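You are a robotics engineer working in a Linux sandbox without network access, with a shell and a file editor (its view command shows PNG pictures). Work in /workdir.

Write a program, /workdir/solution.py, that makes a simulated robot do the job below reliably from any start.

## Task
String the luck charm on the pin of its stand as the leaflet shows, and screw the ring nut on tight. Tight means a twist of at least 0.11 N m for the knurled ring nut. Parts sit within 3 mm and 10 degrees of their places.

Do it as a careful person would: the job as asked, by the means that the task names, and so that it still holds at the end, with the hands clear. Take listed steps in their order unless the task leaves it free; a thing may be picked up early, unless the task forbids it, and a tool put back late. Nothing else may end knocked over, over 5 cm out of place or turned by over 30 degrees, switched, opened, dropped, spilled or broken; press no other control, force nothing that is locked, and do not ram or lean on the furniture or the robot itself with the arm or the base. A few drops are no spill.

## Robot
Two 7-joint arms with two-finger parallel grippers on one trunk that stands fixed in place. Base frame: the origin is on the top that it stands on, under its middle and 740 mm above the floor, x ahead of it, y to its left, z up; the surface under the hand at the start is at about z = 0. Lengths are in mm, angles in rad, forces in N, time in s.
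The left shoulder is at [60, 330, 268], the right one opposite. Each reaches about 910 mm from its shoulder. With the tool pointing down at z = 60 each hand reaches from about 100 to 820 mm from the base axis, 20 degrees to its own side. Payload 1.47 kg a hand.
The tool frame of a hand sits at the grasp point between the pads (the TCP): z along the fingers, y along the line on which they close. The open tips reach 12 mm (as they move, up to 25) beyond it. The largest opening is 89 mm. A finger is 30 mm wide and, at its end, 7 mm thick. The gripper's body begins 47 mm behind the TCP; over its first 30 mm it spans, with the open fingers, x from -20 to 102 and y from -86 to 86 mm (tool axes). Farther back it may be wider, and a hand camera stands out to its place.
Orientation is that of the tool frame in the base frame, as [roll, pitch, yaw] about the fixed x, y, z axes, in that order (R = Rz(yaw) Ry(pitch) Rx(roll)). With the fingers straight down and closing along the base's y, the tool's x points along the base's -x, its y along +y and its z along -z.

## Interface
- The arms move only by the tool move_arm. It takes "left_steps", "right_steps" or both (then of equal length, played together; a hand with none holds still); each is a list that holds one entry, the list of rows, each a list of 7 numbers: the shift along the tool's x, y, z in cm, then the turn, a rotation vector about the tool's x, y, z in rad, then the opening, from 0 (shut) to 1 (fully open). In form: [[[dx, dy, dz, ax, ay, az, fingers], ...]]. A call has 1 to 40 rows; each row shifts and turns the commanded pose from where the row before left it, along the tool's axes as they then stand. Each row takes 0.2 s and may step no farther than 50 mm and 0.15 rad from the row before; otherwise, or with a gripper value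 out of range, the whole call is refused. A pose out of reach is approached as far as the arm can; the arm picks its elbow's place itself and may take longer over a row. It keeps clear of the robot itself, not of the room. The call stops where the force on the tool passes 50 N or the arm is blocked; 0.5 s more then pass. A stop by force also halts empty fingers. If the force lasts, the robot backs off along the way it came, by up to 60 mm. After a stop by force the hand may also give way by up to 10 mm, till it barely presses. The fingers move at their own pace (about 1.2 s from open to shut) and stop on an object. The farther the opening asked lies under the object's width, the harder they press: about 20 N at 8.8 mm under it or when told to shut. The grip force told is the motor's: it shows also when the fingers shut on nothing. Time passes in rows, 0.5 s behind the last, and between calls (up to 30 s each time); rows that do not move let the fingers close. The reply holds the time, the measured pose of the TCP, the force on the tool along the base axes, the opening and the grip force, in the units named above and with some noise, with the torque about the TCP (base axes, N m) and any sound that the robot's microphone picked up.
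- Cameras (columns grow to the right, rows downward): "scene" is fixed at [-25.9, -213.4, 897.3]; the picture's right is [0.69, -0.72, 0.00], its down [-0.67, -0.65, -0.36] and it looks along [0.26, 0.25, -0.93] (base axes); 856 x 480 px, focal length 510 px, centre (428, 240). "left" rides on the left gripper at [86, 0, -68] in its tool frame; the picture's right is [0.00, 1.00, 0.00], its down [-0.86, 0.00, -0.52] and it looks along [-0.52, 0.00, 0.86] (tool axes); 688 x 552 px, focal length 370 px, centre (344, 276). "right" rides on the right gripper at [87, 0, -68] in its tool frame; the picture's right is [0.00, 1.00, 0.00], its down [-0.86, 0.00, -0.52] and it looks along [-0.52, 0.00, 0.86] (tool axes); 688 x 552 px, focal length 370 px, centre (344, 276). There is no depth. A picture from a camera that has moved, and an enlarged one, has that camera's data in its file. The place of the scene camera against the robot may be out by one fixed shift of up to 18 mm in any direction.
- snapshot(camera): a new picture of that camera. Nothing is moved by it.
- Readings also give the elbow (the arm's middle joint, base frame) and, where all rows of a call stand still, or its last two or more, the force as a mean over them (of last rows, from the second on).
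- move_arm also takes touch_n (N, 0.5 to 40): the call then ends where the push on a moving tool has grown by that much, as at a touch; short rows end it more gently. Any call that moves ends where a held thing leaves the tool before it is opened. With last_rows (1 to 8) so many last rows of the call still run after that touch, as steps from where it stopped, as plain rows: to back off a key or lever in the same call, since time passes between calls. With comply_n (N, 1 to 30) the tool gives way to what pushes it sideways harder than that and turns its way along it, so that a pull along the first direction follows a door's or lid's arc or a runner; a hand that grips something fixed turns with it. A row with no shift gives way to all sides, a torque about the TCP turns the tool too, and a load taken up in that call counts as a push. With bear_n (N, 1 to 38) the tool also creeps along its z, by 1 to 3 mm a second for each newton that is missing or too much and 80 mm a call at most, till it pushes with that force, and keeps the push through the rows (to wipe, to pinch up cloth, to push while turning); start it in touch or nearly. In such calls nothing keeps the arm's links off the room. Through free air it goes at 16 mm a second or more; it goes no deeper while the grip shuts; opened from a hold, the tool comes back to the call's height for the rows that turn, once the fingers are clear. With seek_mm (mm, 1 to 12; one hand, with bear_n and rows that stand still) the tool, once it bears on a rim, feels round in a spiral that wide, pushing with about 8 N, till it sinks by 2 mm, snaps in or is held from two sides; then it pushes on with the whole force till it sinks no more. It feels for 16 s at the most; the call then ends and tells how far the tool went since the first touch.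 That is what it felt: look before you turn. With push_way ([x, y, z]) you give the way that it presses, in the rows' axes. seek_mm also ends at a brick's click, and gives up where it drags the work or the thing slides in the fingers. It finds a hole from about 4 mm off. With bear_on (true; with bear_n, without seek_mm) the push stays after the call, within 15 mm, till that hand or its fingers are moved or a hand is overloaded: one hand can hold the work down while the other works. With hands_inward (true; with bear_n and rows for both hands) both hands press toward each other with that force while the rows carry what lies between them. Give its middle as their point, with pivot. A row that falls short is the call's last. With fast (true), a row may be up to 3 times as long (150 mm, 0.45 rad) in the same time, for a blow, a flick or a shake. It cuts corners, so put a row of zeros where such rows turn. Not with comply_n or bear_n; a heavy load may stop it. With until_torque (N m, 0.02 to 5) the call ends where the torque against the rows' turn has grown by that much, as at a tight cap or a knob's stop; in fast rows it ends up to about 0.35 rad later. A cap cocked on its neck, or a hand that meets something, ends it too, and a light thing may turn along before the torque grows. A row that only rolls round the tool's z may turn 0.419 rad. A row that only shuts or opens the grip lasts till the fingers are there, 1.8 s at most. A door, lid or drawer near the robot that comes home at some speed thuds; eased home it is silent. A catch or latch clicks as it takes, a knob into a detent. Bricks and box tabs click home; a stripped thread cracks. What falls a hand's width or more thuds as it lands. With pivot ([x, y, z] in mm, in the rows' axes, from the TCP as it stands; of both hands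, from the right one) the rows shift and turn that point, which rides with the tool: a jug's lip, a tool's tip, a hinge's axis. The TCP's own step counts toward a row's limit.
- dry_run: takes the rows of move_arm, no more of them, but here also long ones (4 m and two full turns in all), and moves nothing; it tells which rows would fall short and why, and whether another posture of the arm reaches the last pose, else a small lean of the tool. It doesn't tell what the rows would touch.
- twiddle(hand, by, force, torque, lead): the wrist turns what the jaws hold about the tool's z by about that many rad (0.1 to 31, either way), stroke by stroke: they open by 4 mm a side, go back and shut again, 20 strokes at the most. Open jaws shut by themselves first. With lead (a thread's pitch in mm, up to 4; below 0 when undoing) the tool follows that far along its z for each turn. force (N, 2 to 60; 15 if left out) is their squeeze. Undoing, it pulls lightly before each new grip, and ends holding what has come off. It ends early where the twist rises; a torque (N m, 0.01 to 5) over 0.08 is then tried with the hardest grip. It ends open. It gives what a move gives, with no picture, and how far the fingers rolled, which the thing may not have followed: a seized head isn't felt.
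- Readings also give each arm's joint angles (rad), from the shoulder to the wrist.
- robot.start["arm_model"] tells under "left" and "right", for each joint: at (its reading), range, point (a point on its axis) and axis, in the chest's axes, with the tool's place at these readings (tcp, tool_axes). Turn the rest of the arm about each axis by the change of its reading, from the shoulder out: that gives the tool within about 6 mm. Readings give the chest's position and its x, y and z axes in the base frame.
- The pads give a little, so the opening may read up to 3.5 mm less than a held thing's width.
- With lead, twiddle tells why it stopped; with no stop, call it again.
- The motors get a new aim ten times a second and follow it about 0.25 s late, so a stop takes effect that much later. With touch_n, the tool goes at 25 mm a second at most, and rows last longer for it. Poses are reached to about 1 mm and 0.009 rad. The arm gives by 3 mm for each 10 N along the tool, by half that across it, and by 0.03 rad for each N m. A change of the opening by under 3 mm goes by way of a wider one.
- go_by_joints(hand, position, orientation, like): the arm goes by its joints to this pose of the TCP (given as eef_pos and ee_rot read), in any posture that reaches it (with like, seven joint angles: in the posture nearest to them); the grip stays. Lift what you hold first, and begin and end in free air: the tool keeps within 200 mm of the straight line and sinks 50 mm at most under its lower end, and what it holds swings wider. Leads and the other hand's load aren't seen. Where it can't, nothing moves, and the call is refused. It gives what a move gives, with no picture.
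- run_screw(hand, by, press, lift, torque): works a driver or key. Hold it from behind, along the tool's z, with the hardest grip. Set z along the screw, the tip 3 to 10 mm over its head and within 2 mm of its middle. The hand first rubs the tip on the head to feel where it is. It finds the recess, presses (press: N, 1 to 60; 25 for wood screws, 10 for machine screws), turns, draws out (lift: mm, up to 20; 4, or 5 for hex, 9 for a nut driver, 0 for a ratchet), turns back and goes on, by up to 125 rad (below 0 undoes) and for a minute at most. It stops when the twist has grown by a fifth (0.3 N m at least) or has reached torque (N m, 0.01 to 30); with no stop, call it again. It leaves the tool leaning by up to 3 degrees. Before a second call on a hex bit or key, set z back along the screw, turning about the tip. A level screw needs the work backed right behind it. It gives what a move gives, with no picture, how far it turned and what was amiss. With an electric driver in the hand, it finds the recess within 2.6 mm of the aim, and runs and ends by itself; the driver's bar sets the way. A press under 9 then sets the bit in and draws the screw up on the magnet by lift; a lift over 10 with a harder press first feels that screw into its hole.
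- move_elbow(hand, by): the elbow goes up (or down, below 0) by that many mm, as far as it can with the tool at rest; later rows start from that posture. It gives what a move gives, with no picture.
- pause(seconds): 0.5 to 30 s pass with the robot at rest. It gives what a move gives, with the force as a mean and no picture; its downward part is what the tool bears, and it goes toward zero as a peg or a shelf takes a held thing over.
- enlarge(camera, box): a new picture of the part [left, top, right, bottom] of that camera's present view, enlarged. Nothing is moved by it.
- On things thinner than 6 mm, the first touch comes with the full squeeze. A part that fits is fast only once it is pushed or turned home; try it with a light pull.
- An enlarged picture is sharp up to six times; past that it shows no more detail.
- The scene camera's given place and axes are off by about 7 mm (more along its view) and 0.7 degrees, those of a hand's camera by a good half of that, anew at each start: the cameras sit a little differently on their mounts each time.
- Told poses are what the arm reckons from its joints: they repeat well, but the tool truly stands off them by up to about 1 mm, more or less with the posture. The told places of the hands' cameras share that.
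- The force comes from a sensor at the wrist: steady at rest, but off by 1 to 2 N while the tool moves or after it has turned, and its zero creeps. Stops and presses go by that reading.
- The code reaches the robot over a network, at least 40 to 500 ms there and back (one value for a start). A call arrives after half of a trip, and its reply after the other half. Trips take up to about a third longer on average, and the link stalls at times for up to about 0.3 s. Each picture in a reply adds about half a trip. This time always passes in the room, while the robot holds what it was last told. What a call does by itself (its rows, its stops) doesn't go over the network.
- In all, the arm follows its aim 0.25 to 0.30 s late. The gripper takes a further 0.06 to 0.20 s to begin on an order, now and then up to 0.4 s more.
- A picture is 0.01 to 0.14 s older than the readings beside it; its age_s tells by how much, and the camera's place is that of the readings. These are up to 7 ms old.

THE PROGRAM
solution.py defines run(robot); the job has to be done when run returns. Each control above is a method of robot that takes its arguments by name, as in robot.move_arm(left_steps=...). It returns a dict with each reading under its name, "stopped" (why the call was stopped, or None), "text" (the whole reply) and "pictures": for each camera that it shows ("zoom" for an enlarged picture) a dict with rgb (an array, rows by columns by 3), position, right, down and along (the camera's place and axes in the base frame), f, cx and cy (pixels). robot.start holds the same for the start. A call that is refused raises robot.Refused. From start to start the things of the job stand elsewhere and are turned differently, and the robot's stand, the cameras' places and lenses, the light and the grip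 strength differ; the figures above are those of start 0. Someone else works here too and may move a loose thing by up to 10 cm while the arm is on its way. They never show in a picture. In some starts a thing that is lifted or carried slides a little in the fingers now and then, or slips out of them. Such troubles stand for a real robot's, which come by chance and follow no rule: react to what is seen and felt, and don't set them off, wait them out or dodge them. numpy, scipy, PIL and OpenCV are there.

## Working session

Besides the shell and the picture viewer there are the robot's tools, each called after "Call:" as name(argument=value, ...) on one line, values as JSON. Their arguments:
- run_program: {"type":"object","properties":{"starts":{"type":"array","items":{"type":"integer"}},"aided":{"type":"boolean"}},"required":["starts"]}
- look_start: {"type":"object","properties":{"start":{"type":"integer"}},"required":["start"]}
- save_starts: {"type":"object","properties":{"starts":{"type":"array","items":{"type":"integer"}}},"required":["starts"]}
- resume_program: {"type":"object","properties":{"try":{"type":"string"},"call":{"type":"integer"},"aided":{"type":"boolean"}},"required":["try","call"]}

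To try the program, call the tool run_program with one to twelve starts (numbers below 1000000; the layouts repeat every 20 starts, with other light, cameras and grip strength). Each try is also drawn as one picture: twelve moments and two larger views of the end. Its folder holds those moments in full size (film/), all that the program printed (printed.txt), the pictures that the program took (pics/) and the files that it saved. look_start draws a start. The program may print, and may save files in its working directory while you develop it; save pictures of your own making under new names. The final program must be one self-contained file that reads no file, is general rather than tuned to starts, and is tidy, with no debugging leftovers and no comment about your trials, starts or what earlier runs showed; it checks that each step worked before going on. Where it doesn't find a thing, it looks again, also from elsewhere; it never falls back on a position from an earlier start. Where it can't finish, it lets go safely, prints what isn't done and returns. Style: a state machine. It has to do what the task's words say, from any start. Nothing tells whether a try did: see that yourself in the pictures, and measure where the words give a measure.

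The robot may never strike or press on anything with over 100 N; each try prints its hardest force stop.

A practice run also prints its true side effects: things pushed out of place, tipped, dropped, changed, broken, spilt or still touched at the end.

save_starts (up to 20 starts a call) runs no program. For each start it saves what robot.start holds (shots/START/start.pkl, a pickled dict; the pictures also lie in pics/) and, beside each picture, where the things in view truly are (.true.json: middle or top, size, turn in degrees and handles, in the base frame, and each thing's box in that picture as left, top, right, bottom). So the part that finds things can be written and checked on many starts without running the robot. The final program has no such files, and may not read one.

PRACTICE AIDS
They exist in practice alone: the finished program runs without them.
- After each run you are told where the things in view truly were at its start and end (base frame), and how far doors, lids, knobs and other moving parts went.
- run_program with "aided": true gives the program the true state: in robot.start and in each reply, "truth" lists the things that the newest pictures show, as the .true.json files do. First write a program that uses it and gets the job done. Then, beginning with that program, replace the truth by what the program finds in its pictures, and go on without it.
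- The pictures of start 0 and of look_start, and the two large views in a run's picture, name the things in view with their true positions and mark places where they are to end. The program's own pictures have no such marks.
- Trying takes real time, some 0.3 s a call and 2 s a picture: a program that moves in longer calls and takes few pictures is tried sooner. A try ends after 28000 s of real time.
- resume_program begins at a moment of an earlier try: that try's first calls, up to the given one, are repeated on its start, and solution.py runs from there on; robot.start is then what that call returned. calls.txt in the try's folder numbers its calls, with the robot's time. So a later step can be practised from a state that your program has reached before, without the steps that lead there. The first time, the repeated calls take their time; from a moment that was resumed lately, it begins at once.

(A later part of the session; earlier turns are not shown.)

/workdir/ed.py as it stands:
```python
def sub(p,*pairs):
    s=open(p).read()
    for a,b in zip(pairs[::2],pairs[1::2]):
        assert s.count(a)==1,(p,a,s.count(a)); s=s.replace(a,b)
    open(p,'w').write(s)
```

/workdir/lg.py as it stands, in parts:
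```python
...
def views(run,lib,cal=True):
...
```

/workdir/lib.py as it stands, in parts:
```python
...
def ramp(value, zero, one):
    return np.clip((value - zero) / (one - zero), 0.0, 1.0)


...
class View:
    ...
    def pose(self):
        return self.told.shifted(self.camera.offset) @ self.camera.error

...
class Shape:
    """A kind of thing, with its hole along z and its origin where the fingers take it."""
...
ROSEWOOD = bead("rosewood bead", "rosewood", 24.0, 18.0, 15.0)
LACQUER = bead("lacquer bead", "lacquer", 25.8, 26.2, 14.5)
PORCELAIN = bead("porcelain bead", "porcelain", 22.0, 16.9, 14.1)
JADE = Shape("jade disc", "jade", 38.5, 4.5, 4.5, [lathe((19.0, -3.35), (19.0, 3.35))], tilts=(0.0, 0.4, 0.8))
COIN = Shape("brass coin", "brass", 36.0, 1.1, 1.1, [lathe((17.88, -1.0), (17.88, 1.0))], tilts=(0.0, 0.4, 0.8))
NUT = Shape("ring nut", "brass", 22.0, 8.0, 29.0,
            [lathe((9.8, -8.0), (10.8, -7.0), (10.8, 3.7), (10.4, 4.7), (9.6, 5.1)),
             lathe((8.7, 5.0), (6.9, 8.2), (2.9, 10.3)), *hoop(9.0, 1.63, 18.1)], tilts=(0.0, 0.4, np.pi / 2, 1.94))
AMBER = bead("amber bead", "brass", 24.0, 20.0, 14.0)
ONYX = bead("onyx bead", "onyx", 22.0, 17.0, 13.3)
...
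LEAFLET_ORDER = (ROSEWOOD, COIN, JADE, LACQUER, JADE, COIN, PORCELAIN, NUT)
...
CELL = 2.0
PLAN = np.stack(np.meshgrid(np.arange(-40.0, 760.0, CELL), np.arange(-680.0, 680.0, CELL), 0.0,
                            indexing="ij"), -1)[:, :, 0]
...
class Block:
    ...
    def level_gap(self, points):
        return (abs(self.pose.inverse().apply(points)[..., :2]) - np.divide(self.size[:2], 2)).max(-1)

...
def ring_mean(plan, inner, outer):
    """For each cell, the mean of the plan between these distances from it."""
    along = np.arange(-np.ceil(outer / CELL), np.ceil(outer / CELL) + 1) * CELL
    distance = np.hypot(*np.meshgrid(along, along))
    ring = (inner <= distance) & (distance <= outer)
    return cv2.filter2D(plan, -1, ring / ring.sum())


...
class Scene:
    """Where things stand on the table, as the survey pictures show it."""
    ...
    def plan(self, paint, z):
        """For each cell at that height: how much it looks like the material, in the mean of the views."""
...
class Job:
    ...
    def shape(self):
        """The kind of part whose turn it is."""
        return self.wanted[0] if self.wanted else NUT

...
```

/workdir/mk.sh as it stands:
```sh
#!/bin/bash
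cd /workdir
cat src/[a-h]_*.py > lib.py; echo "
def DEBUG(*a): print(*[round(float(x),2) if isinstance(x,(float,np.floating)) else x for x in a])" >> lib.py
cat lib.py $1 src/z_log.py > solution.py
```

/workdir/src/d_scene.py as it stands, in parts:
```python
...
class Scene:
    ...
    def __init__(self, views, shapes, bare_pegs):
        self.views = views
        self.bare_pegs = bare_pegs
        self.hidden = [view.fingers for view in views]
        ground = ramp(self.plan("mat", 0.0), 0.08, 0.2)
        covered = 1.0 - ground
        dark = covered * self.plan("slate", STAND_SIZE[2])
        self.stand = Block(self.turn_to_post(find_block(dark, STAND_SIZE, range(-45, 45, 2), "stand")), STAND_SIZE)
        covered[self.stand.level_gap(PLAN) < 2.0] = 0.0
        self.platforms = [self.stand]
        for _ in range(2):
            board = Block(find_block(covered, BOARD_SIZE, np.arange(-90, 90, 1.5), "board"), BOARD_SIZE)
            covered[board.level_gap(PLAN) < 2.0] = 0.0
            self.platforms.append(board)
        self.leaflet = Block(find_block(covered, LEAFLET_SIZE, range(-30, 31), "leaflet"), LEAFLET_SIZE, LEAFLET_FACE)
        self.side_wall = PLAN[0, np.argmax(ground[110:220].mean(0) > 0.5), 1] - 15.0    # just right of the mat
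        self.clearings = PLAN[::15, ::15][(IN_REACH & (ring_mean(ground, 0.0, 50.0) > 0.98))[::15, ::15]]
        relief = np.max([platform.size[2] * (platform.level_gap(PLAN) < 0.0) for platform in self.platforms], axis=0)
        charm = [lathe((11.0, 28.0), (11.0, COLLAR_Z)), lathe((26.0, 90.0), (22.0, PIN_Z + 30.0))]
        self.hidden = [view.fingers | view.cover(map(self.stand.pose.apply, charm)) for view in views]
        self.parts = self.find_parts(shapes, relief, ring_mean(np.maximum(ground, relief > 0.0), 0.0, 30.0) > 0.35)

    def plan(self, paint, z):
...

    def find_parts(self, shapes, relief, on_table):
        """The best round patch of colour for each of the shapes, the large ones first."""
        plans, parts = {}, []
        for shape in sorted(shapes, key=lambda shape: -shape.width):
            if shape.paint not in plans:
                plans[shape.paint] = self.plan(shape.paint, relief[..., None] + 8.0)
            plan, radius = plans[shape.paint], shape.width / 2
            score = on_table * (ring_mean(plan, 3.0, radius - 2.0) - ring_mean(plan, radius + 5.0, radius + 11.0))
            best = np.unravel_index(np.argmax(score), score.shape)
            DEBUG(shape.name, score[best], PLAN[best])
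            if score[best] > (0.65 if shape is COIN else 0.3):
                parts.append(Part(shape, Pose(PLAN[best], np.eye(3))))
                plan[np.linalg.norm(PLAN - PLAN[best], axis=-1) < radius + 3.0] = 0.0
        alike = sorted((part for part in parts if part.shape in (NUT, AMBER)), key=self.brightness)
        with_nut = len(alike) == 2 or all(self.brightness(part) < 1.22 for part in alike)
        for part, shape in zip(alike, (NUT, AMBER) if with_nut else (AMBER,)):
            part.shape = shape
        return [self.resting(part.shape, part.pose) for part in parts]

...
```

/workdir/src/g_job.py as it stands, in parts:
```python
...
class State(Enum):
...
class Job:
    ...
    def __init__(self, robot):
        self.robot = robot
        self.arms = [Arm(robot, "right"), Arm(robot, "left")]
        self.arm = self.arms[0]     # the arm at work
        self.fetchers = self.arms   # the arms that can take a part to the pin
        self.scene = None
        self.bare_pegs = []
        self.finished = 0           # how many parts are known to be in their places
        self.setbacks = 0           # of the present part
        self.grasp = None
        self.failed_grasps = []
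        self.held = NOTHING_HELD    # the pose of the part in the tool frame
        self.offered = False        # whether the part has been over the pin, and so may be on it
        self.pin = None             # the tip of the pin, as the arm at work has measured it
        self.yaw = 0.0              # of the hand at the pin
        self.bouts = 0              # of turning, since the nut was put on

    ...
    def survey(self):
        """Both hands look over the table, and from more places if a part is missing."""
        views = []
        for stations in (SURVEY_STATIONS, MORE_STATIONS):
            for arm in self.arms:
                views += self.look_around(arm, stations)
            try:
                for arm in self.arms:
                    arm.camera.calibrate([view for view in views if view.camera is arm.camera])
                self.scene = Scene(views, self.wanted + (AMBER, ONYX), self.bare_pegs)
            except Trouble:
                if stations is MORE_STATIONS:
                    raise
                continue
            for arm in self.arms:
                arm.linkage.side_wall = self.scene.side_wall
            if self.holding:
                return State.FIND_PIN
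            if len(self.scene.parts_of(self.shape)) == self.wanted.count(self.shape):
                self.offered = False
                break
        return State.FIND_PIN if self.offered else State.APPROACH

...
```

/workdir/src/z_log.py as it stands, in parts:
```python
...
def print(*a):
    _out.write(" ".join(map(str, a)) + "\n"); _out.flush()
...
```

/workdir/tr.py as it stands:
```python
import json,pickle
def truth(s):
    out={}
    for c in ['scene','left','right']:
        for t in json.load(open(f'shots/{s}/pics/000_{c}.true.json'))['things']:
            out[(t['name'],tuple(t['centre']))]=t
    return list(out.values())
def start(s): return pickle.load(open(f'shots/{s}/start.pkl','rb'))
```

```bash
cd /workdir && cat src/z_log.py src/x_drop.py sm.py sd.py p.sh ed.py; ls runs; df -h /workdir | tail -1; free -m
```

```text
# ---- development logging (not part of the final program)
import pickle as _pk, time as _time, builtins as _bi
_out = open("out.txt", "w")
_T0 = _time.time()
def print(*a):
    _out.write(" ".join(map(str, a)) + "\n"); _out.flush()
np.set_printoptions(precision=2, suppress=True, linewidth=200)
class _Proxy:
    def __init__(s, r):
        s._r = r; s.start = r.start; s.Refused = r.Refused; s.n = 0; s.T = {}; s._note(r.start); s.w = {'left': 88.7, 'right': 88.7}
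        s.f = open('log.pkl', 'wb'); s.tag = ''
        _pk.dump(('start', {}, s._strip(r.start), ''), s.f)
    def _strip(s, r):
        r = dict(r); r['pictures'] = {k: dict(p, rgb=cv2.imencode('.png', p['rgb'], [cv2.IMWRITE_PNG_COMPRESSION, 1])[1]) for k, p in r.get('pictures', {}).items()}
        return r
    def _note(s, r):
        n = {}
        for t in r.get('truth') or []: n.setdefault(t['name'], []).append(t)
        s.T.update(n)
    def __getattr__(s, name):
        def call(**k):
            try: r = getattr(s._r, name)(**k)
            except Exception as e:
                print('   !', name, 'refused', e); raise
            s.n += 1; s._note(r)
            _pk.dump((name, k, s._strip(r), s.tag), s.f); s.f.flush()
            h = k.get('hand') or ('left' if 'left_steps' in k else 'right')
            o = {a: b for a, b in k.items() if 'steps' not in a and a not in ('hand','position','orientation','like','box')}
            if 'clock' in r and name not in ('snapshot', 'enlarge'):
                extra = [l for l in r['text'].split('\n') if not l.startswith(('left_', 'right_', 'clock', 'chest', 'head pan')) and 'joints allow' not in l and 'so far' not in l]
                print('   #%d %.0fs' % (s.n, r['clock']), name, h[0], len(k.get(h + '_steps', [[]])[0]), o or '', r[h + '_eef_pos'], 'F', r[h + '_ft_force'], 'T', r[h + '_wrist_torque'][2], 'w', r[h + '_width'], r[h + '_grip_force'], np.round(r[h + '_joint angles'], 1), extra or '')
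            else: print('   #%d' % s.n, name, o or '', r['text'] if name == 'dry_run' else '')
            return r
        return call
_run = run
def run(robot):
    try: _run(_Proxy(robot))
    except Exception:
        import traceback; print(traceback.format_exc()); raise
    print('real time', round(_time.time() - _T0), 'cpu', round(_time.process_time()))

# dev: drop and recover, again and again
import random
_CFG = None
_survey, _find_pin, _loose, _giveup = Job.survey, Job.find_pin, Job.measure_loose, Job.give_up
def _key(shape): return {'ring nut': 'ring nut', 'brass coin': 'brass coin'}.get(shape.name, shape.name)
def _truth(self):
    return [(t['centre'], t['tilt'], t['yaw']) for n, T in self.robot.T.items() if _key(self.shape) in n for t in T]
Job.target = 0
Job.wanted = property(lambda s: (LEAFLET_ORDER[s.target],) + LEAFLET_ORDER[:s.target] + LEAFLET_ORDER[s.target + 1:])
def survey(self):
    if not hasattr(self, 'rnd'):
        self.rnd = random.Random(str(self.robot.start['left_eef_pos']) + str(self.robot.start['right_eef_pos']))
        self.todo = self.rnd.sample(DROP_TARGETS, len(DROP_TARGETS)); self.target = self.todo.pop(); self.drops = 0
    if _time.time() - _T0 > DROP_SECONDS + 400: return State.DONE
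    s = _survey(self)
    DEBUG('SURVEYED', [p.pose.place for p in self.scene.parts_of(self.shape)], 'truth', _truth(self))
    if self.setbacks > 5 and not self.holding or self.setbacks > 2 and not self.scene.parts_of(self.shape): return next_target(self)
    return s
def measure_loose(self, part):
    try: _loose(self, part)
    finally: DEBUG('LOOSE', part.pose.place, part.pose.axis, 'truth', _truth(self))
def next_target(self):
    if not self.todo or _time.time() - _T0 > DROP_SECONDS: return State.DONE
    self.target = self.todo.pop(); self.drops = 0
    self.setbacks, self.grasp, self.failed_grasps, self.offered = 0, None, [], False
    return State.APPROACH
def find_pin(self):
    if self.held_poorly: return State.PUT_DOWN
    arm = self.arm
    if self.drops: DEBUG('DROP recovered after', self.setbacks)
    self.setbacks, self.failed_grasps = 0, []
    if _time.time() - _T0 > DROP_SECONDS: return State.DONE
    if self.drops >= DROP_EACH:
        self.put_down(); return next_target(self)
    self.drops += 1
    z = self.rnd.uniform(100, 305)
    self.pin = at_height(self.scene.stand.pose.place, PIN_Z)
    arm.travel(self.plan_pin_stations()[0])
    arm.move(self.over_pin(22.0).shifted(turn(self.rnd.uniform(0, 6.3) * UP)[0] * self.rnd.uniform(10, 85)))
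    arm.grip(70); DEBUG('DROP from', arm.tool.place)
    self.grasp = None; self.held = NOTHING_HELD
    return State.RECOVER
def give_up(self):
    _giveup(self); return next_target(self)
Job.survey, Job.find_pin, Job.measure_loose, Job.give_up = survey, find_pin, measure_loose, give_up
DROP_TARGETS, DROP_EACH, DROP_SECONDS = [0, 1, 1, 2, 3, 6, 7, 7], 2, 2000
import sys,glob,re
for run in sorted(sum((glob.glob('runs/'+a+'*') for a in sys.argv[1:]),[])):
    print('==',run); cur=None; o=''
    for l in open(run+'/out.txt'):
        l=l.rstrip(); w=l.split()
        if not w: continue
        if w[0]=='STATE':
            n=' '.join(w[2:])
            if n!=cur: print(o) if o else 0; o=' '+n[:4]+':'; cur=n
            if w[1] in('SURVEY','PUT_DOWN','GIVE_UP'): o+=' '+w[1]
        elif w[0]=='grasp': o+=' g(%s p%s o%s c%s)'%(w[1][0],w[-5],w[-4],w[-1]) if float(w[-1])>.3 else ' g'
        elif w[0]=='held' and float(w[-1])<.55: o+=' h'+w[-1]
        elif w[0]=='pin' and float(w[-1])<.75: o+=' p'+w[-1]
        elif w[0]=='PIN' and float(w[-1])>.25: o+=' P'+w[-1]
        elif w[0]=='depth': o+=' d%.1f'%float(w[1])
        elif w[0]=='on': o+=' s'+w[-1]
        elif w[0]=='HEIGHT': o+=' H%.1f/%.1f'%(float(w[1]),float(w[2]))
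        elif w[0]=='Setback': o+=' !!'+l[l.index(' in ')+4:][:90]+'!!'
        elif w[0][0]=='#':
            if 'heard' in l: o+=' <%s %s>'%(w[0],re.search("heard: ([a-z, ]*)",l)[1])
        elif w[0] in('TORQUE','Not','The','Traceback','DROP','SKIP') or 'Error' in l: o+=' | '+l[:200]
    print(o)
import sys,glob,re,numpy as np
for run in sorted(sum((glob.glob('runs/'+a+'*') for a in sys.argv[1:]),[])):
    print('==',run); cur=None; o=''; n=0
    for l in open(run+'/out.txt'):
        l=l.rstrip(); w=l.split()
        if not w: continue
        if w[0]=='STATE':
            nm=' '.join(w[2:])
            if nm!=cur: print(o) if o else 0; o=' '+nm[:4]+':'; cur=nm
            if w[1] in('PUT_DOWN','GIVE_UP','DRAW_OUT'): o+=' '+w[1]
        elif w[0]=='grasp': o+=' g(%s p%s c%s)'%(w[1][:2],w[-5],w[-1]) if float(w[-1])>.5 else ' g'
        elif w[0]=='held' and float(w[-1])<.5: o+=' h'+w[-1]
        elif w[0]=='LOOSE':
            m=re.match(r'LOOSE \[(.*?)\] \[(.*?)\] truth (.*)',l); p=np.array(m[1].split(),float); a=np.array(m[2].split(),float); T=eval(m[3])
            if cur=='ring nut': p=p+10.5*a
            t=min(T,key=lambda t:np.linalg.norm(p-t[0])); e=np.linalg.norm(p-t[0]); ti=np.degrees(np.arccos(np.clip(a[2],-1,1))); tt=t[1]
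            if cur!='ring nut': ti=min(ti,180-ti); tt=min(tt,180-tt)
            if e>3.5 or abs(ti-tt)>12: o+=' [#%d e%.0f t%.0f/%.0f]'%(n,e,ti,tt)
            elif tt>12: o+=' t%.0f'%tt
        elif w[0]=='SURVEYED':
            m=re.match(r'SURVEYED (.*) truth (.*)',l); P=eval(m[1],{'array':np.array}); T=eval(m[2])
            for t in T:
                e=min([np.hypot(*(p-t[0])[:2]) for p in P]+[999])
                if e>20: o+=' <#%d MISSED %s e%.0f>'%(n,t,e)
        elif w[0]=='Setback': o+=' !!#%d '%n+l[l.index(' in ')+4:][:70]+'!!'
        elif w[0][0]=='#':
            n=int(w[0][1:])
            if 'leant' in l: o+=' <#%d leant>'%n
        elif w[0]=='DROP':
            if w[1]=='from': print(o); o='    #%d drop %s:'%(n,np.array(l[l.index('[')+1:-1].split(),float).round().astype(int))
            else: o+=' OK'+w[-1]
        elif w[0] in('Not','The','Traceback') or 'Error' in l: o+=' | '+l[:30]
    print(o)
#!/bin/bash
awk -v a=$2 -v b=$3 '/^ *#[0-9]+/{n=substr($1,2)+0} n>=a&&n<=b' runs/$1/out.txt | grep -v '^seen' | sed 's/the commanded pose[^]]*//; s/the force on the tool changed by as much as was asked/TOUCH/; s/^ *//' | cut -c1-${4:-300}; echo
def sub(p,*pairs):
    s=open(p).read()
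    for a,b in zip(pairs[::2],pairs[1::2]):
        assert s.count(a)==1,(p,a,s.count(a)); s=s.replace(a,b)
    open(p,'w').write(s)
002_start0
003_start0
004_start1
004_start14
004_start5
005_start14
006_start2
007_start7
007_start9
008_start12
008_start2
009_start10
009_start12
009_start15
009_start7
010_start0
010_start12
010_start14
010_start17
010_start18
010_start2
011_start20
011_start21
011_start24
011_start27
011_start29
011_start30
012_start21
012_start24
012_start27
013_start21
014_start21
014_start24
014_start29
015_start22
015_start23
015_start25
015_start26
015_start28
015_start29
015_start31
015_start33
015_start34
015_start36
015_start37
015_start39
016_start12
016_start15
016_start19
016_start2
016_start3
016_start8
017_start0
017_start11
017_start14
017_start18
017_start5
017_start9
/dev/vda        252G  8.8G   73G  11% /
               total        used        free      shared  buff/cache   available
Mem:            3984         386        3469          13         376        3598
Swap:              0           0           0
```

View /workdir/start0/pics/000_scene.png

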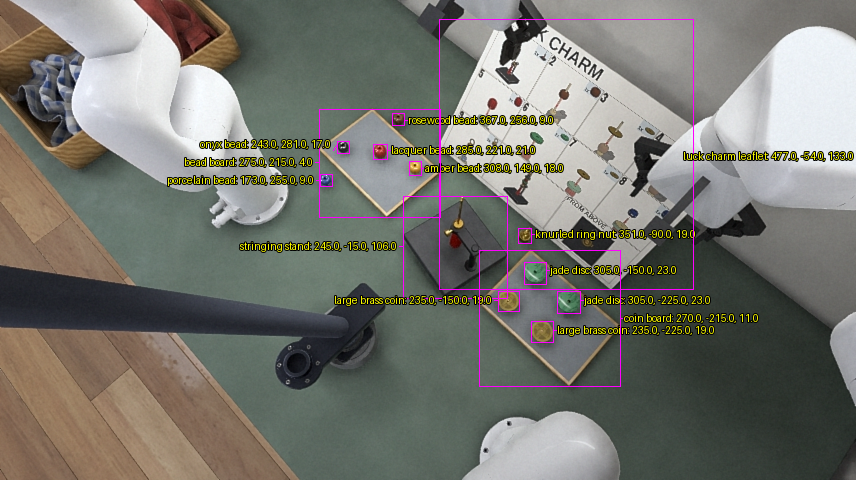

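```bash
cd /workdir && cat t_plan.py t_mc.py t_sc.py show.py lg.py; grep -h "^ring nut" runs/017*/out.txt | sort | uniq | head -60
```

```text
from lib import *
import lib,time
from tr import *
np.set_printoptions(precision=2,suppress=True,linewidth=200)
SH={'rosewood bead':ROSEWOOD,'lacquer bead':LACQUER,'porcelain bead':PORCELAIN,'large brass coin':COIN,'jade disc':JADE,'knurled ring nut':NUT,'amber bead':AMBER,'onyx bead':ONYX}
class R: pass
for i in range(20):
    r=R(); r.start=start(i); arms=[Arm(r,h) for h in('left','right')]; T=truth(i)
    if i==7: T.append(dict(name='rosewood bead',centre=[77,-17,9],yaw=0,foot_top_z=[0,18]))
    S=Scene.__new__(Scene); S.platforms=[]; S.bare_pegs=[]; S.parts=[]; S.side_wall=arms[1].linkage.side_wall={9:-496,16:-592}.get(i,-645)
    for t in T:
        P=Pose(at_height(t['centre'],0),turn(np.radians(t['yaw']+90)*UP))
        if 'leaflet' in t['name']: S.leaflet=Block(P,LEAFLET_SIZE,LEAFLET_FACE)
        elif 'stand' in t['name']: S.stand=Block(Pose(P.place,turn(np.radians(t["yaw"])*UP)),STAND_SIZE); S.platforms.append(S.stand)
        elif 'board' in t['name']: S.platforms.append(Block(P,BOARD_SIZE))
        else: sh=SH[t['name']]; S.parts.append(Part(sh,Pose(at_height(t['centre'],t['foot_top_z'][0]+sh.foot),np.eye(3))))
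    out=[]
    for p in S.parts:
        if p.shape in (AMBER,ONYX): continue
        t=time.time()
        try: g=next(plan_grasps(p,S,arms)); g.cost=g.awkwardness()+g.crowding(surroundings(p,S,arms))
        except StopIteration as e: out.append(str(e)); continue
        if g.cost>0.3: out.append('%s %s y%.1f p%.1f o%d f%d d%.0f c%.1f'%(p.shape.name[:4],g.arm.name[0],yaw_of(g.axes),np.arcsin(g.axes[2,0]),g.offset,g.floor,g.depth,g.cost))
    print(i,round(time.time()-t,1),' | '.join(out))
from t_l3 import *
del E
class R: pass
def setup(i):
    r=R(); r.start=tr.start(i); arms=[Arm(r,h) for h in('left','right')]; S=scene(i)
    for a in arms: a.linkage.side_wall=S.side_wall; a.can_reach=a.linkage.reaches
    return S,arms
def plan(S,arms,p):
    t=time.time(); S.parts=[p]
    g=next(plan_grasps(p,S,arms),None)
    if g is None: return 'none %.0fs'%(time.time()-t)
    o='%s %s y%.1f p%.1f o%d f%d d%.0f c%.1f'%(type(g).__name__,g.arm.name[0],yaw_of(g.axes),np.arcsin(g.axes[2,0]),g.offset,g.floor,g.depth,g.awkwardness()+g.crowding(surroundings(p,S,arms)))
    if isinstance(g,Touch):
        try: o+=' haul %s'%plan_haul(g,S,arms)
        except Trouble: o+=' NOHAUL'
    return o+' %.0fs'%(time.time()-t)
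if __name__=='__main__':
    for i,sh,c,a in ((15,NUT,[232,-144.5,11],[-.93,.37,0]),(3,NUT,[106,60,8],[0,0,1]),(3,NUT,[100,52,11],[.6,.8,0]),(3,NUT,[112,68,11],[-.6,-.8,0]),(8,ROSEWOOD,[49,-171,9],[0,0,1]),(12,NUT,[501,-516,11],[0,-.93,-.36])):
        S,arms=setup(i); print(i,plan(S,arms,Part(sh,Pose(np.array(c,float),swing(UP,unit(np.array(a,float)))))),flush=True)
from t_nut2 import *
def iou(shape,pose,v):
    m=v.cover([pose.apply(s) for s in shape.solids]); like=v.likeness(shape.paint)
    d=cv2.distanceTransform(1-m,cv2.DIST_L2,3)<6*v.scale(pose.place)
    return (like*m).sum()/(m.sum()+(like*d*(1-m)).sum())
for n,c in ((280,[451,-209,8]),(290,[451,-209,11]),(335,[448,-220,8]),(343,[450,-220,11]),(345,[450,-220,11]),(521,[350,122,8]),(523,[350,120,8]),(529,[350,120,11])):
    v=V[n]; o=str(n); t=time.time()
    for tilt in (0,.4,1.57,1.94):
        give=.15 if tilt else .001
        p,s=best_fit(NUT,[Pose(np.array(c,float),a) for a in resting_attitudes(NUT,tilt)],v,12,(3,3,3,give,give,.3))
        k=search(NUT,p,v,0)[1]
        o+=' | %3d s%2d c%2d i%2d'%(np.degrees(np.arccos(p.axis[2])),s*100,k*100,100*iou(NUT,p,v))
    print(o,round(time.time()-t))
import lg,lib,mont,sys,cv2,numpy as np
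run=sys.argv[1]; ns=[int(a) for a in sys.argv[2:]]
L,A,V=lg.views(run,lib)
if not ns:
    print([(v.n,v.tag[:4]) for v in V if v.kind=='enlarge'])
ims=[]
for v in V:
    if v.n in ns:
        im=lg.bgr(v); cv2.putText(im,'%d %s'%(v.n,v.tag),(5,25),0,.8,(0,255,255),2); ims.append(im)
        key=v.tag.split()[1]
        print(v.n,[(t['centre'],t['tilt'],t['yaw']) for t in v.truth or [] if key in t['name'] and 'stand' not in t['name']])
if ims: mont.mont(ims,'v/m.png',3 if len(ims)<7 else 4,520 if len(ims)<7 else 420)
import pickle,cv2,glob,numpy as np
np.set_printoptions(precision=2,suppress=True,linewidth=200)
def load(run):
    f=open(glob.glob(f'runs/{run}/log.pkl')[0],'rb'); L=[]
    while True:
        try: L.append(pickle.load(f))
        except Exception: return L
def pic(p): return dict(p,rgb=cv2.imdecode(p['rgb'],1))
class FakeRobot:
    def __init__(s,L): s.start=dict(L[0][2],pictures={k:pic(p) for k,p in L[0][2]['pictures'].items()})
def views(run,lib,cal=True):
    L=load(run); rb=FakeRobot(L); A={h:lib.Arm(rb,h) for h in('left','right')}; V=[]
    for i,(n,k,r,t) in enumerate(L):
        if 'left_width' in r:
            for a in A.values(): a.read(r)
        if n in('snapshot','enlarge') and k['camera']!='scene':
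            v=A[k['camera']]._view(pic(list(r['pictures'].values())[0])); v.tag=t; v.kind=n; v.hand=k['camera']; v.n=i; v.truth=r.get('truth'); V.append(v)
    if cal:
        for h,a in A.items():
            S=[v for v in V if v.hand==h and v.kind=='snapshot'][:6]
            if len(S)>3: a.camera.learn_colours(S); a.camera.learn_mount(S)
    return L,A,V
def draw(v,shape,pose,crop=True):
    im=np.clip(v.rgb*v.camera.balance,0,255).astype(np.uint8)[...,::-1].copy()
    P=[shape.outline(pose,v,0.6)[0]]; b=shape.bore_rim(pose,v)
    if b: P.append(b[0])
    q=v.project(np.concatenate(P))
    k=1
    if crop:
        c=(q.min(0)+q.max(0))/2; h=max(np.ptp(q,axis=0))*0.62+4; k=276/h
        im=cv2.warpAffine(im,np.array([[k,0,344-k*c[0]],[0,k,276-k*c[1]]]),(688,552),flags=cv2.INTER_CUBIC); q=(q-c)*k+[344,276]
    for u in q: cv2.circle(im,tuple((u*16).round().astype(int).tolist()),28,(255,0,255),-1,cv2.LINE_AA,4)
    return im
def episodes(V):
    """views grouped per fetched part"""
    E=[]; last=None
    for v in V:
        if v.tag.startswith('SURVEY'): continue
        st,n=v.tag.split(' ',1)
        if st=='APPROACH' and last!='APPROACH': E.append(dict(name=n))
        E[-1].setdefault(st,[]).append(v); last=st
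    return E
def bgr(v,g=1): return np.clip(v.rgb*v.camera.balance*g,0,255).astype(np.uint8)[...,::-1].copy()
ring nut 0.24 [252. 218.   0.]
ring nut 0.47 [180. 616.   0.]
ring nut 0.5 [240. 628.   0.]
ring nut 0.52 [244. 626.   0.]
ring nut 0.54 [242. 630.   0.]
ring nut 0.54 [244. 626.   0.]
ring nut 0.55 [240. 628.   0.]
ring nut 0.56 [240. 628.   0.]
ring nut 0.56 [242. 630.   0.]
ring nut 0.56 [244. 628.   0.]
ring nut 0.56 [244. 630.   0.]
ring nut 0.57 [240. 622.   0.]
ring nut 0.57 [240. 628.   0.]
ring nut 0.57 [242. 628.   0.]
ring nut 0.57 [244. 628.   0.]
ring nut 0.57 [244. 630.   0.]
ring nut 0.58 [242. 626.   0.]
ring nut 0.58 [244. 630.   0.]
ring nut 0.59 [240. 628.   0.]
ring nut 0.6 [240. 628.   0.]
ring nut 0.74 [ 364. -194.    0.]
ring nut 0.75 [ 362. -190.    0.]
ring nut 0.75 [ 364. -194.    0.]
ring nut 0.76 [ 362. -190.    0.]
ring nut 0.76 [ 364. -194.    0.]
ring nut 0.78 [334. -10.   0.]
ring nut 0.8 [332.  -6.   0.]
ring nut 0.86 [232.  68.   0.]
ring nut 0.87 [ 318. -196.    0.]
ring nut 0.87 [ 320. -196.    0.]
ring nut 0.89 [ 284. -196.    0.]
ring nut 0.9 [ 284. -196.    0.]
ring nut 0.92 [272. 148.   0.]
ring nut 0.93 [ 314. -258.    0.]
ring nut 0.93 [ 314. -260.    0.]
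ring nut 0.94 [ 314. -260.    0.]
ring nut 0.95 [ 308. -188.    0.]
ring nut 0.95 [ 314. -260.    0.]
ring nut 0.95 [ 358. -188.    0.]
ring nut 0.95 [352. -90.   0.]
ring nut 0.96 [ 292. -468.    0.]
ring nut 0.96 [ 314. -260.    0.]
ring nut 0.96 [ 320. -430.    0.]
ring nut 0.96 [ 358. -188.    0.]
ring nut 0.97 [ 272. -156.    0.]
ring nut 0.97 [ 358. -188.    0.]
ring nut 0.97 [292. 250.   0.]
ring nut 0.97 [292. 252.   0.]
ring nut 0.97 [406.  70.   0.]
ring nut 0.98 [292. 250.   0.]
```

```bash
cd /workdir && cat > t_bask.py <<'E'
import lg,lib,sys,numpy as np
from lib import *
lib.DEBUG=lambda *a:None
run=sys.argv[1]
L,A,V=lg.views(run,lib)
G=[];last=-99
for v in V:
    if v.kind=='snapshot':
        if v.n-last>9 or len(G[-1])>=24: G.append([])
        G[-1].append(v); last=v.n
for g in G[:: max(1,len(G)//4)]:
    try: S=Scene(g,LEAFLET_ORDER+(AMBER,ONYX),[])
    except Trouble as e: print(e); continue
    relief = np.max([p.size[2] * (p.level_gap(PLAN) < 0.0) for p in S.platforms], axis=0)
    P=S.plan('brass',relief[...,None]+8); W=ring_mean(P,28,70); ground=np.maximum(ramp(S.plan("mat", 0.0), 0.08, 0.2),relief>0); M=ring_mean(ground,20,60)
    o=''
    for p in S.parts:
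        if p.shape.paint=='brass':
            ij=tuple(((p.pose.place-PLAN[0,0])[:2]/CELL).round().astype(int)); o+=' %s%s w%.2f m%.2f'%(p.shape.name[:4],p.pose.place[:2].astype(int),W[ij],M[ij])
    print(run,g[0].n,len(g),o,flush=True)
E
./mk.sh; for r in $(grep -l "^ring nut 0.[45].* 6[123]" runs/017*/out.txt | cut -d/ -f2); do timeout 250 python3 t_bask.py $r; done
```

```text
017_start0 5 12  bras[ 236 -226] w0.05 m0.98 bras[ 236 -150] w0.06 m0.98 ambe[308 148] w0.03 m0.99 ring[352 -90] w0.02 m0.79
017_start0 208 12  bras[ 236 -226] w0.05 m0.98 bras[ 236 -152] w0.07 m0.98 ambe[308 148] w0.03 m0.99 ring[244 626] w0.13 m0.66
017_start0 388 12  bras[ 236 -226] w0.05 m0.98 bras[ 236 -152] w0.07 m0.98 ambe[308 150] w0.03 m0.99 ring[244 630] w0.13 m0.66
017_start0 680 24  bras[ 236 -226] w0.03 m0.98 ambe[308 148] w0.03 m1.00 ring[240 628] w0.13 m0.65
017_start0 1013 24  bras[72 52] w0.00 m0.91 ambe[308 148] w0.03 m1.00 ring[240 628] w0.13 m0.65
```

```bash
cd /workdir && timeout 400 python3 t_plan.py; timeout 170 python3 t_mc.py
```

```text
0 0.6 porc l y1.8 p-0.4 o7 f0 d4 c1.6
1 2.8 bras r y-2.0 p-0.2 o0 f8 d6 c0.4 | ring r y-2.2 p-0.3 o7 f0 d4 c1.3
2 0.3 
3 0.4 
4 2.2 rose l y1.4 p-0.2 o4 f8 d5 c0.7 | ring l y0.8 p0.0 o0 f0 d6 c1.3
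5 0.3 porc r y-0.9 p0.0 o-4 f0 d7 c1.0
6 0.5 
7 6.9 bras r y-2.5 p-0.3 o4 f8 d6 c0.7 | bras r y-2.5 p-0.4 o4 f8 d5 c1.1 | rose r y3.0 p-0.3 o-10 f0 d-0 c3.5
8 1.9 rose r y-1.2 p-0.3 o7 f0 d5 c1.1 | ring r y-1.7 p-0.2 o4 f0 d4 c0.9
9 0.3 rose l y3.1 p-0.3 o7 f0 d5 c1.1 | porc l y2.6 p-0.3 o7 f8 d4 c1.2
10 2.4 rose l y2.1 p-0.5 o10 f0 d5 c3.2 | lacq l y2.7 p-0.3 o0 f0 d7 c0.7 | bras r y-2.5 p-0.2 o-4 f8 d6 c0.7 | ring r y-0.0 p0.4 o-10 f0 d5 c1.8
11 0.5 
12 0.5 
13 0.5 rose l y-2.6 p-0.2 o0 f0 d4 c0.9 | bras r y-2.4 p-0.2 o0 f8 d6 c0.5 | bras r y-1.8 p-0.4 o4 f8 d5 c1.1 | porc r y-0.8 p0.0 o-7 f0 d7 c0.7
14 0.4 rose l y0.1 p0.2 o-4 f0 d5 c0.7 | bras r y-1.6 p-0.3 o0 f0 d7 c0.7
15 1.7 ring r y-2.6 p-0.2 o4 f0 d4 c0.9
16 1.7 porc l y2.1 p-0.2 o4 f8 d5 c0.8 | ring r y-1.0 p-0.2 o4 f8 d4 c0.9
17 0.5 
18 0.3 
19 0.8 ring r y-0.0 p-0.1 o4 f0 d5 c0.5
15 Touch r y-1.2 p-0.1 o0 f0 d8 c8.6 haul [-28.98   7.76   0.  ] 3s
3 Touch r y2.1 p1.0 o0 f0 d-12 c10.7 haul [-30.    51.96   0.  ] 17s
3 Glance l y-0.1 p0.0 o0 f11 d-2 c13.0 8s
3 Touch r y2.2 p1.0 o0 f0 d-6 c10.8 NOHAUL 11s
8 Grasp l y0.4 p0.0 o0 f0 d7 c1.8 6s
12 Grasp r y-1.6 p0.2 o0 f0 d6 c6.3 0s
```

```bash
cd /workdir && cat > t_false.py <<'E'
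import lg,lib,sys,numpy as np,pickle,glob
from lib import *
out=[]
lib.DEBUG=lambda *a:out.append(a)
def load(run):
    f=open(f'runs/{run}/log.pkl','rb'); L=[]
    while len(L)<45:
        try: L.append(pickle.load(f))
        except Exception: break
    return L
lg.load=load
seen=set()
for run in sorted(glob.glob('runs/01[0-9]*'),reverse=True):
    i=int(run.split('start')[1])%20
    if i in seen: continue
    try: L,A,V=lg.views(run[5:],lib)
    except Exception as e: continue
    seen.add(i)
    g=[v for v in V if v.kind=='snapshot'][:12]
    out.clear()
    extra=tuple(Shape('x'+s.name,s.paint,s.width-3 if s.paint=='brass' else s.width-.1,s.foot,s.top,s.solids) for s in (ROSEWOOD,JADE,LACQUER,PORCELAIN,NUT))
    S=Scene(g,LEAFLET_ORDER+(AMBER,ONYX)+extra,[])
    print(i,' '.join('%s %.2f%s'%(a[0][:4],a[1],a[2][:2].astype(int)) for a in out if a[0][0]=='x' and a[1]>.15),'| min true',min((round(float(a[1]),2),a[0][:4]) for a in out if a[0].split()[-1] in('bead','disc','coin','nut') and a[0][0]!='x' and 'onyx' not in a[0]),flush=True)
E
timeout 550 python3 t_false.py
```

```text
9 xlac 0.21[560 446] xrin 0.28[208  78] | min true (0.81, 'jade')
5 xlac 0.18[584  86] xros 0.17[298 602] xpor 0.47[ 588 -350] xrin 0.47[286 516] | min true (0.85, 'jade')
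18 xrin 0.25[208 -20] | min true (0.87, 'jade')
14 xlac 0.24[528 266] xpor 0.26[ 554 -242] xrin 0.66[190 616] | min true (0.87, 'jade')
11 xlac 0.22[450 168] xpor 0.46[ 698 -282] xrin 0.59[340 572] | min true (0.81, 'lacq')
0 xlac 0.16[570 212] xrin 0.49[168 616] | min true (0.84, 'jade')
8 xlac 0.17[614 130] xpor 0.26[ 634 -250] xrin 0.49[288 568] | min true (0.83, 'jade')
3 xpor 0.21[ 568 -232] xrin 0.29[118 664] | min true (0.83, 'jade')
2 xlac 0.18[690 320] xpor 0.25[642 -98] xrin 0.27[118 664] | min true (0.82, 'jade')
19 xrin 0.51[224 622] | min true (0.85, 'ring')
15 xlac 0.17[610  40] xpor 0.46[ 586 -348] xrin 0.48[292 568] | min true (0.81, 'jade')
12 xpor 0.34[ 644 -252] xrin 0.49[338 568] | min true (0.83, 'jade')
17 xrin 0.27[120 662] | min true (0.71, 'lacq')
16 xpor 0.26[ 552 -264] xrin 0.34[282 -22] | min true (0.84, 'jade')
13 xlac 0.18[492 208] xrin 0.51[196 612] | min true (0.87, 'jade')
6 xlac 0.37[646 242] xpor 0.20[ 676 -192] xrin 0.29[ 688 -122] | min true (0.81, 'jade')
4 xlac 0.27[568 268] xpor 0.18[ 566 -304] xrin 0.51[152 616] | min true (0.81, 'jade')
1 xlac 0.17[564 184] xrin 0.46[240 568] | min true (0.87, 'jade')
7 xpor 0.20[ 530 -412] xrin 0.51[196 622] | min true (0.87, 'jade')
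10 xlac 0.25[476 272] xpor 0.30[ 528 -250] xrin 0.60[190 616] | min true (0.82, 'ring')
```

```bash
cd /workdir && for r in runs/01[5-7]*; do grep -hE "^(ring nut|brass coin|jade disc|rosewood bead|lacquer bead|porcelain bead|amber bead) 0\.[0-6]" $r/out.txt | awk -v r=${r#runs/} '{k=$1" "$4$5$6; if(!(k in s)){s[k]=1; o=o" | "substr($1,1,4)" "$3" "$4$5$6}} END{if(o) print r,o}'; done | cut -c1-700
```

```text
015_start26  | ring 0.26 [320.666.0.]
015_start33  | lacq 0.19 [490.206.0.]
016_start8  | ring 0.43 [288.568.0.]
017_start0  | ring 0.47 [180.616.0.] | ring 0.57 [240.622.0.] | ring 0.52 [244.626.0.] | ring 0.57 [244.628.0.] | ring 0.58 [242.626.0.] | ring 0.58 [244.630.0.] | ring 0.56 [240.628.0.] | jade 0.65 [310.-72.0.] | ring 0.57 [242.628.0.] | bras 0.61 [308.150.0.] | ring 0.56 [242.630.0.]
017_start14  | bras 0.61 [254.120.0.] | bras 0.61 [254.122.0.] | rose 0.06 [344.266.0.] | rose 0.06 [340.268.0.] | rose 0.18 [534.14.0.] | rose 0.06 [342.266.0.] | rose 0.2 [534.18.0.] | bras 0.61 [256.122.0.] | rose 0.05 [340.266.0.]
017_start18  | ring 0.24 [252.218.0.] | lacq 0.61 [376.-598. | lacq 0.52 [376.-600. | lacq 0.61 [374.-598.
017_start5  | porc 0.31 [588.-350.
017_start9  | rose 0.66 [202.196.0.] | porc 0.16 [548.-40.0.] | porc 0.16 [552.-40.0.]
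```

```bash
cd /workdir && grep -h "^onyx bead" runs/01[0-7]*/out.txt | awk '{print $3}' | sort -n | uniq -c | head -8; grep -h "^amber bead" runs/01[5-7]*/out.txt | awk '{print $3}' | sort -n | uniq -c | head -4
```

```text
      4 0.66
      4 0.67
     12 0.68
     14 0.69
     23 0.7
     17 0.71
     13 0.72
      6 0.73
      1 0.83
      1 0.84
      1 0.85
      6 0.86
```

```bash
cd /workdir && python3 - <<'E'
from ed import sub
sub('src/d_scene.py',
'''        self.parts = self.find_parts(shapes, relief, ring_mean(np.maximum(ground, relief > 0.0), 0.0, 30.0) > 0.35)
''','''        on_table = ring_mean(np.maximum(ground, relief > 0.0), 0.0, 30.0) > 0.35
        aside = abs(PLAN[..., 1]) > 470.0       # where other things of like colours may stand
        self.parts = self.find_parts(shapes, relief, on_table * np.where(aside, 0.72, 1.0))
''',
'def find_parts(self, shapes, relief, on_table):','def find_parts(self, shapes, relief, trust):',
'score = on_table * (ring_mean','score = trust * (ring_mean',
'(0.65 if shape is COIN else 0.3)','(0.65 if shape is COIN else 0.5)')
sub('src/g_job.py',
'''                self.offered = False
                break
        return State.FIND_PIN''','''                self.offered = False
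                if self.setbacks < 3:
                    break
        return State.FIND_PIN''',
'and from more places if a part is missing.','and from more places if a part is missing or hard to get.')
E
./mk.sh && python3 -c "import lib"
```

```text
(no output)
```

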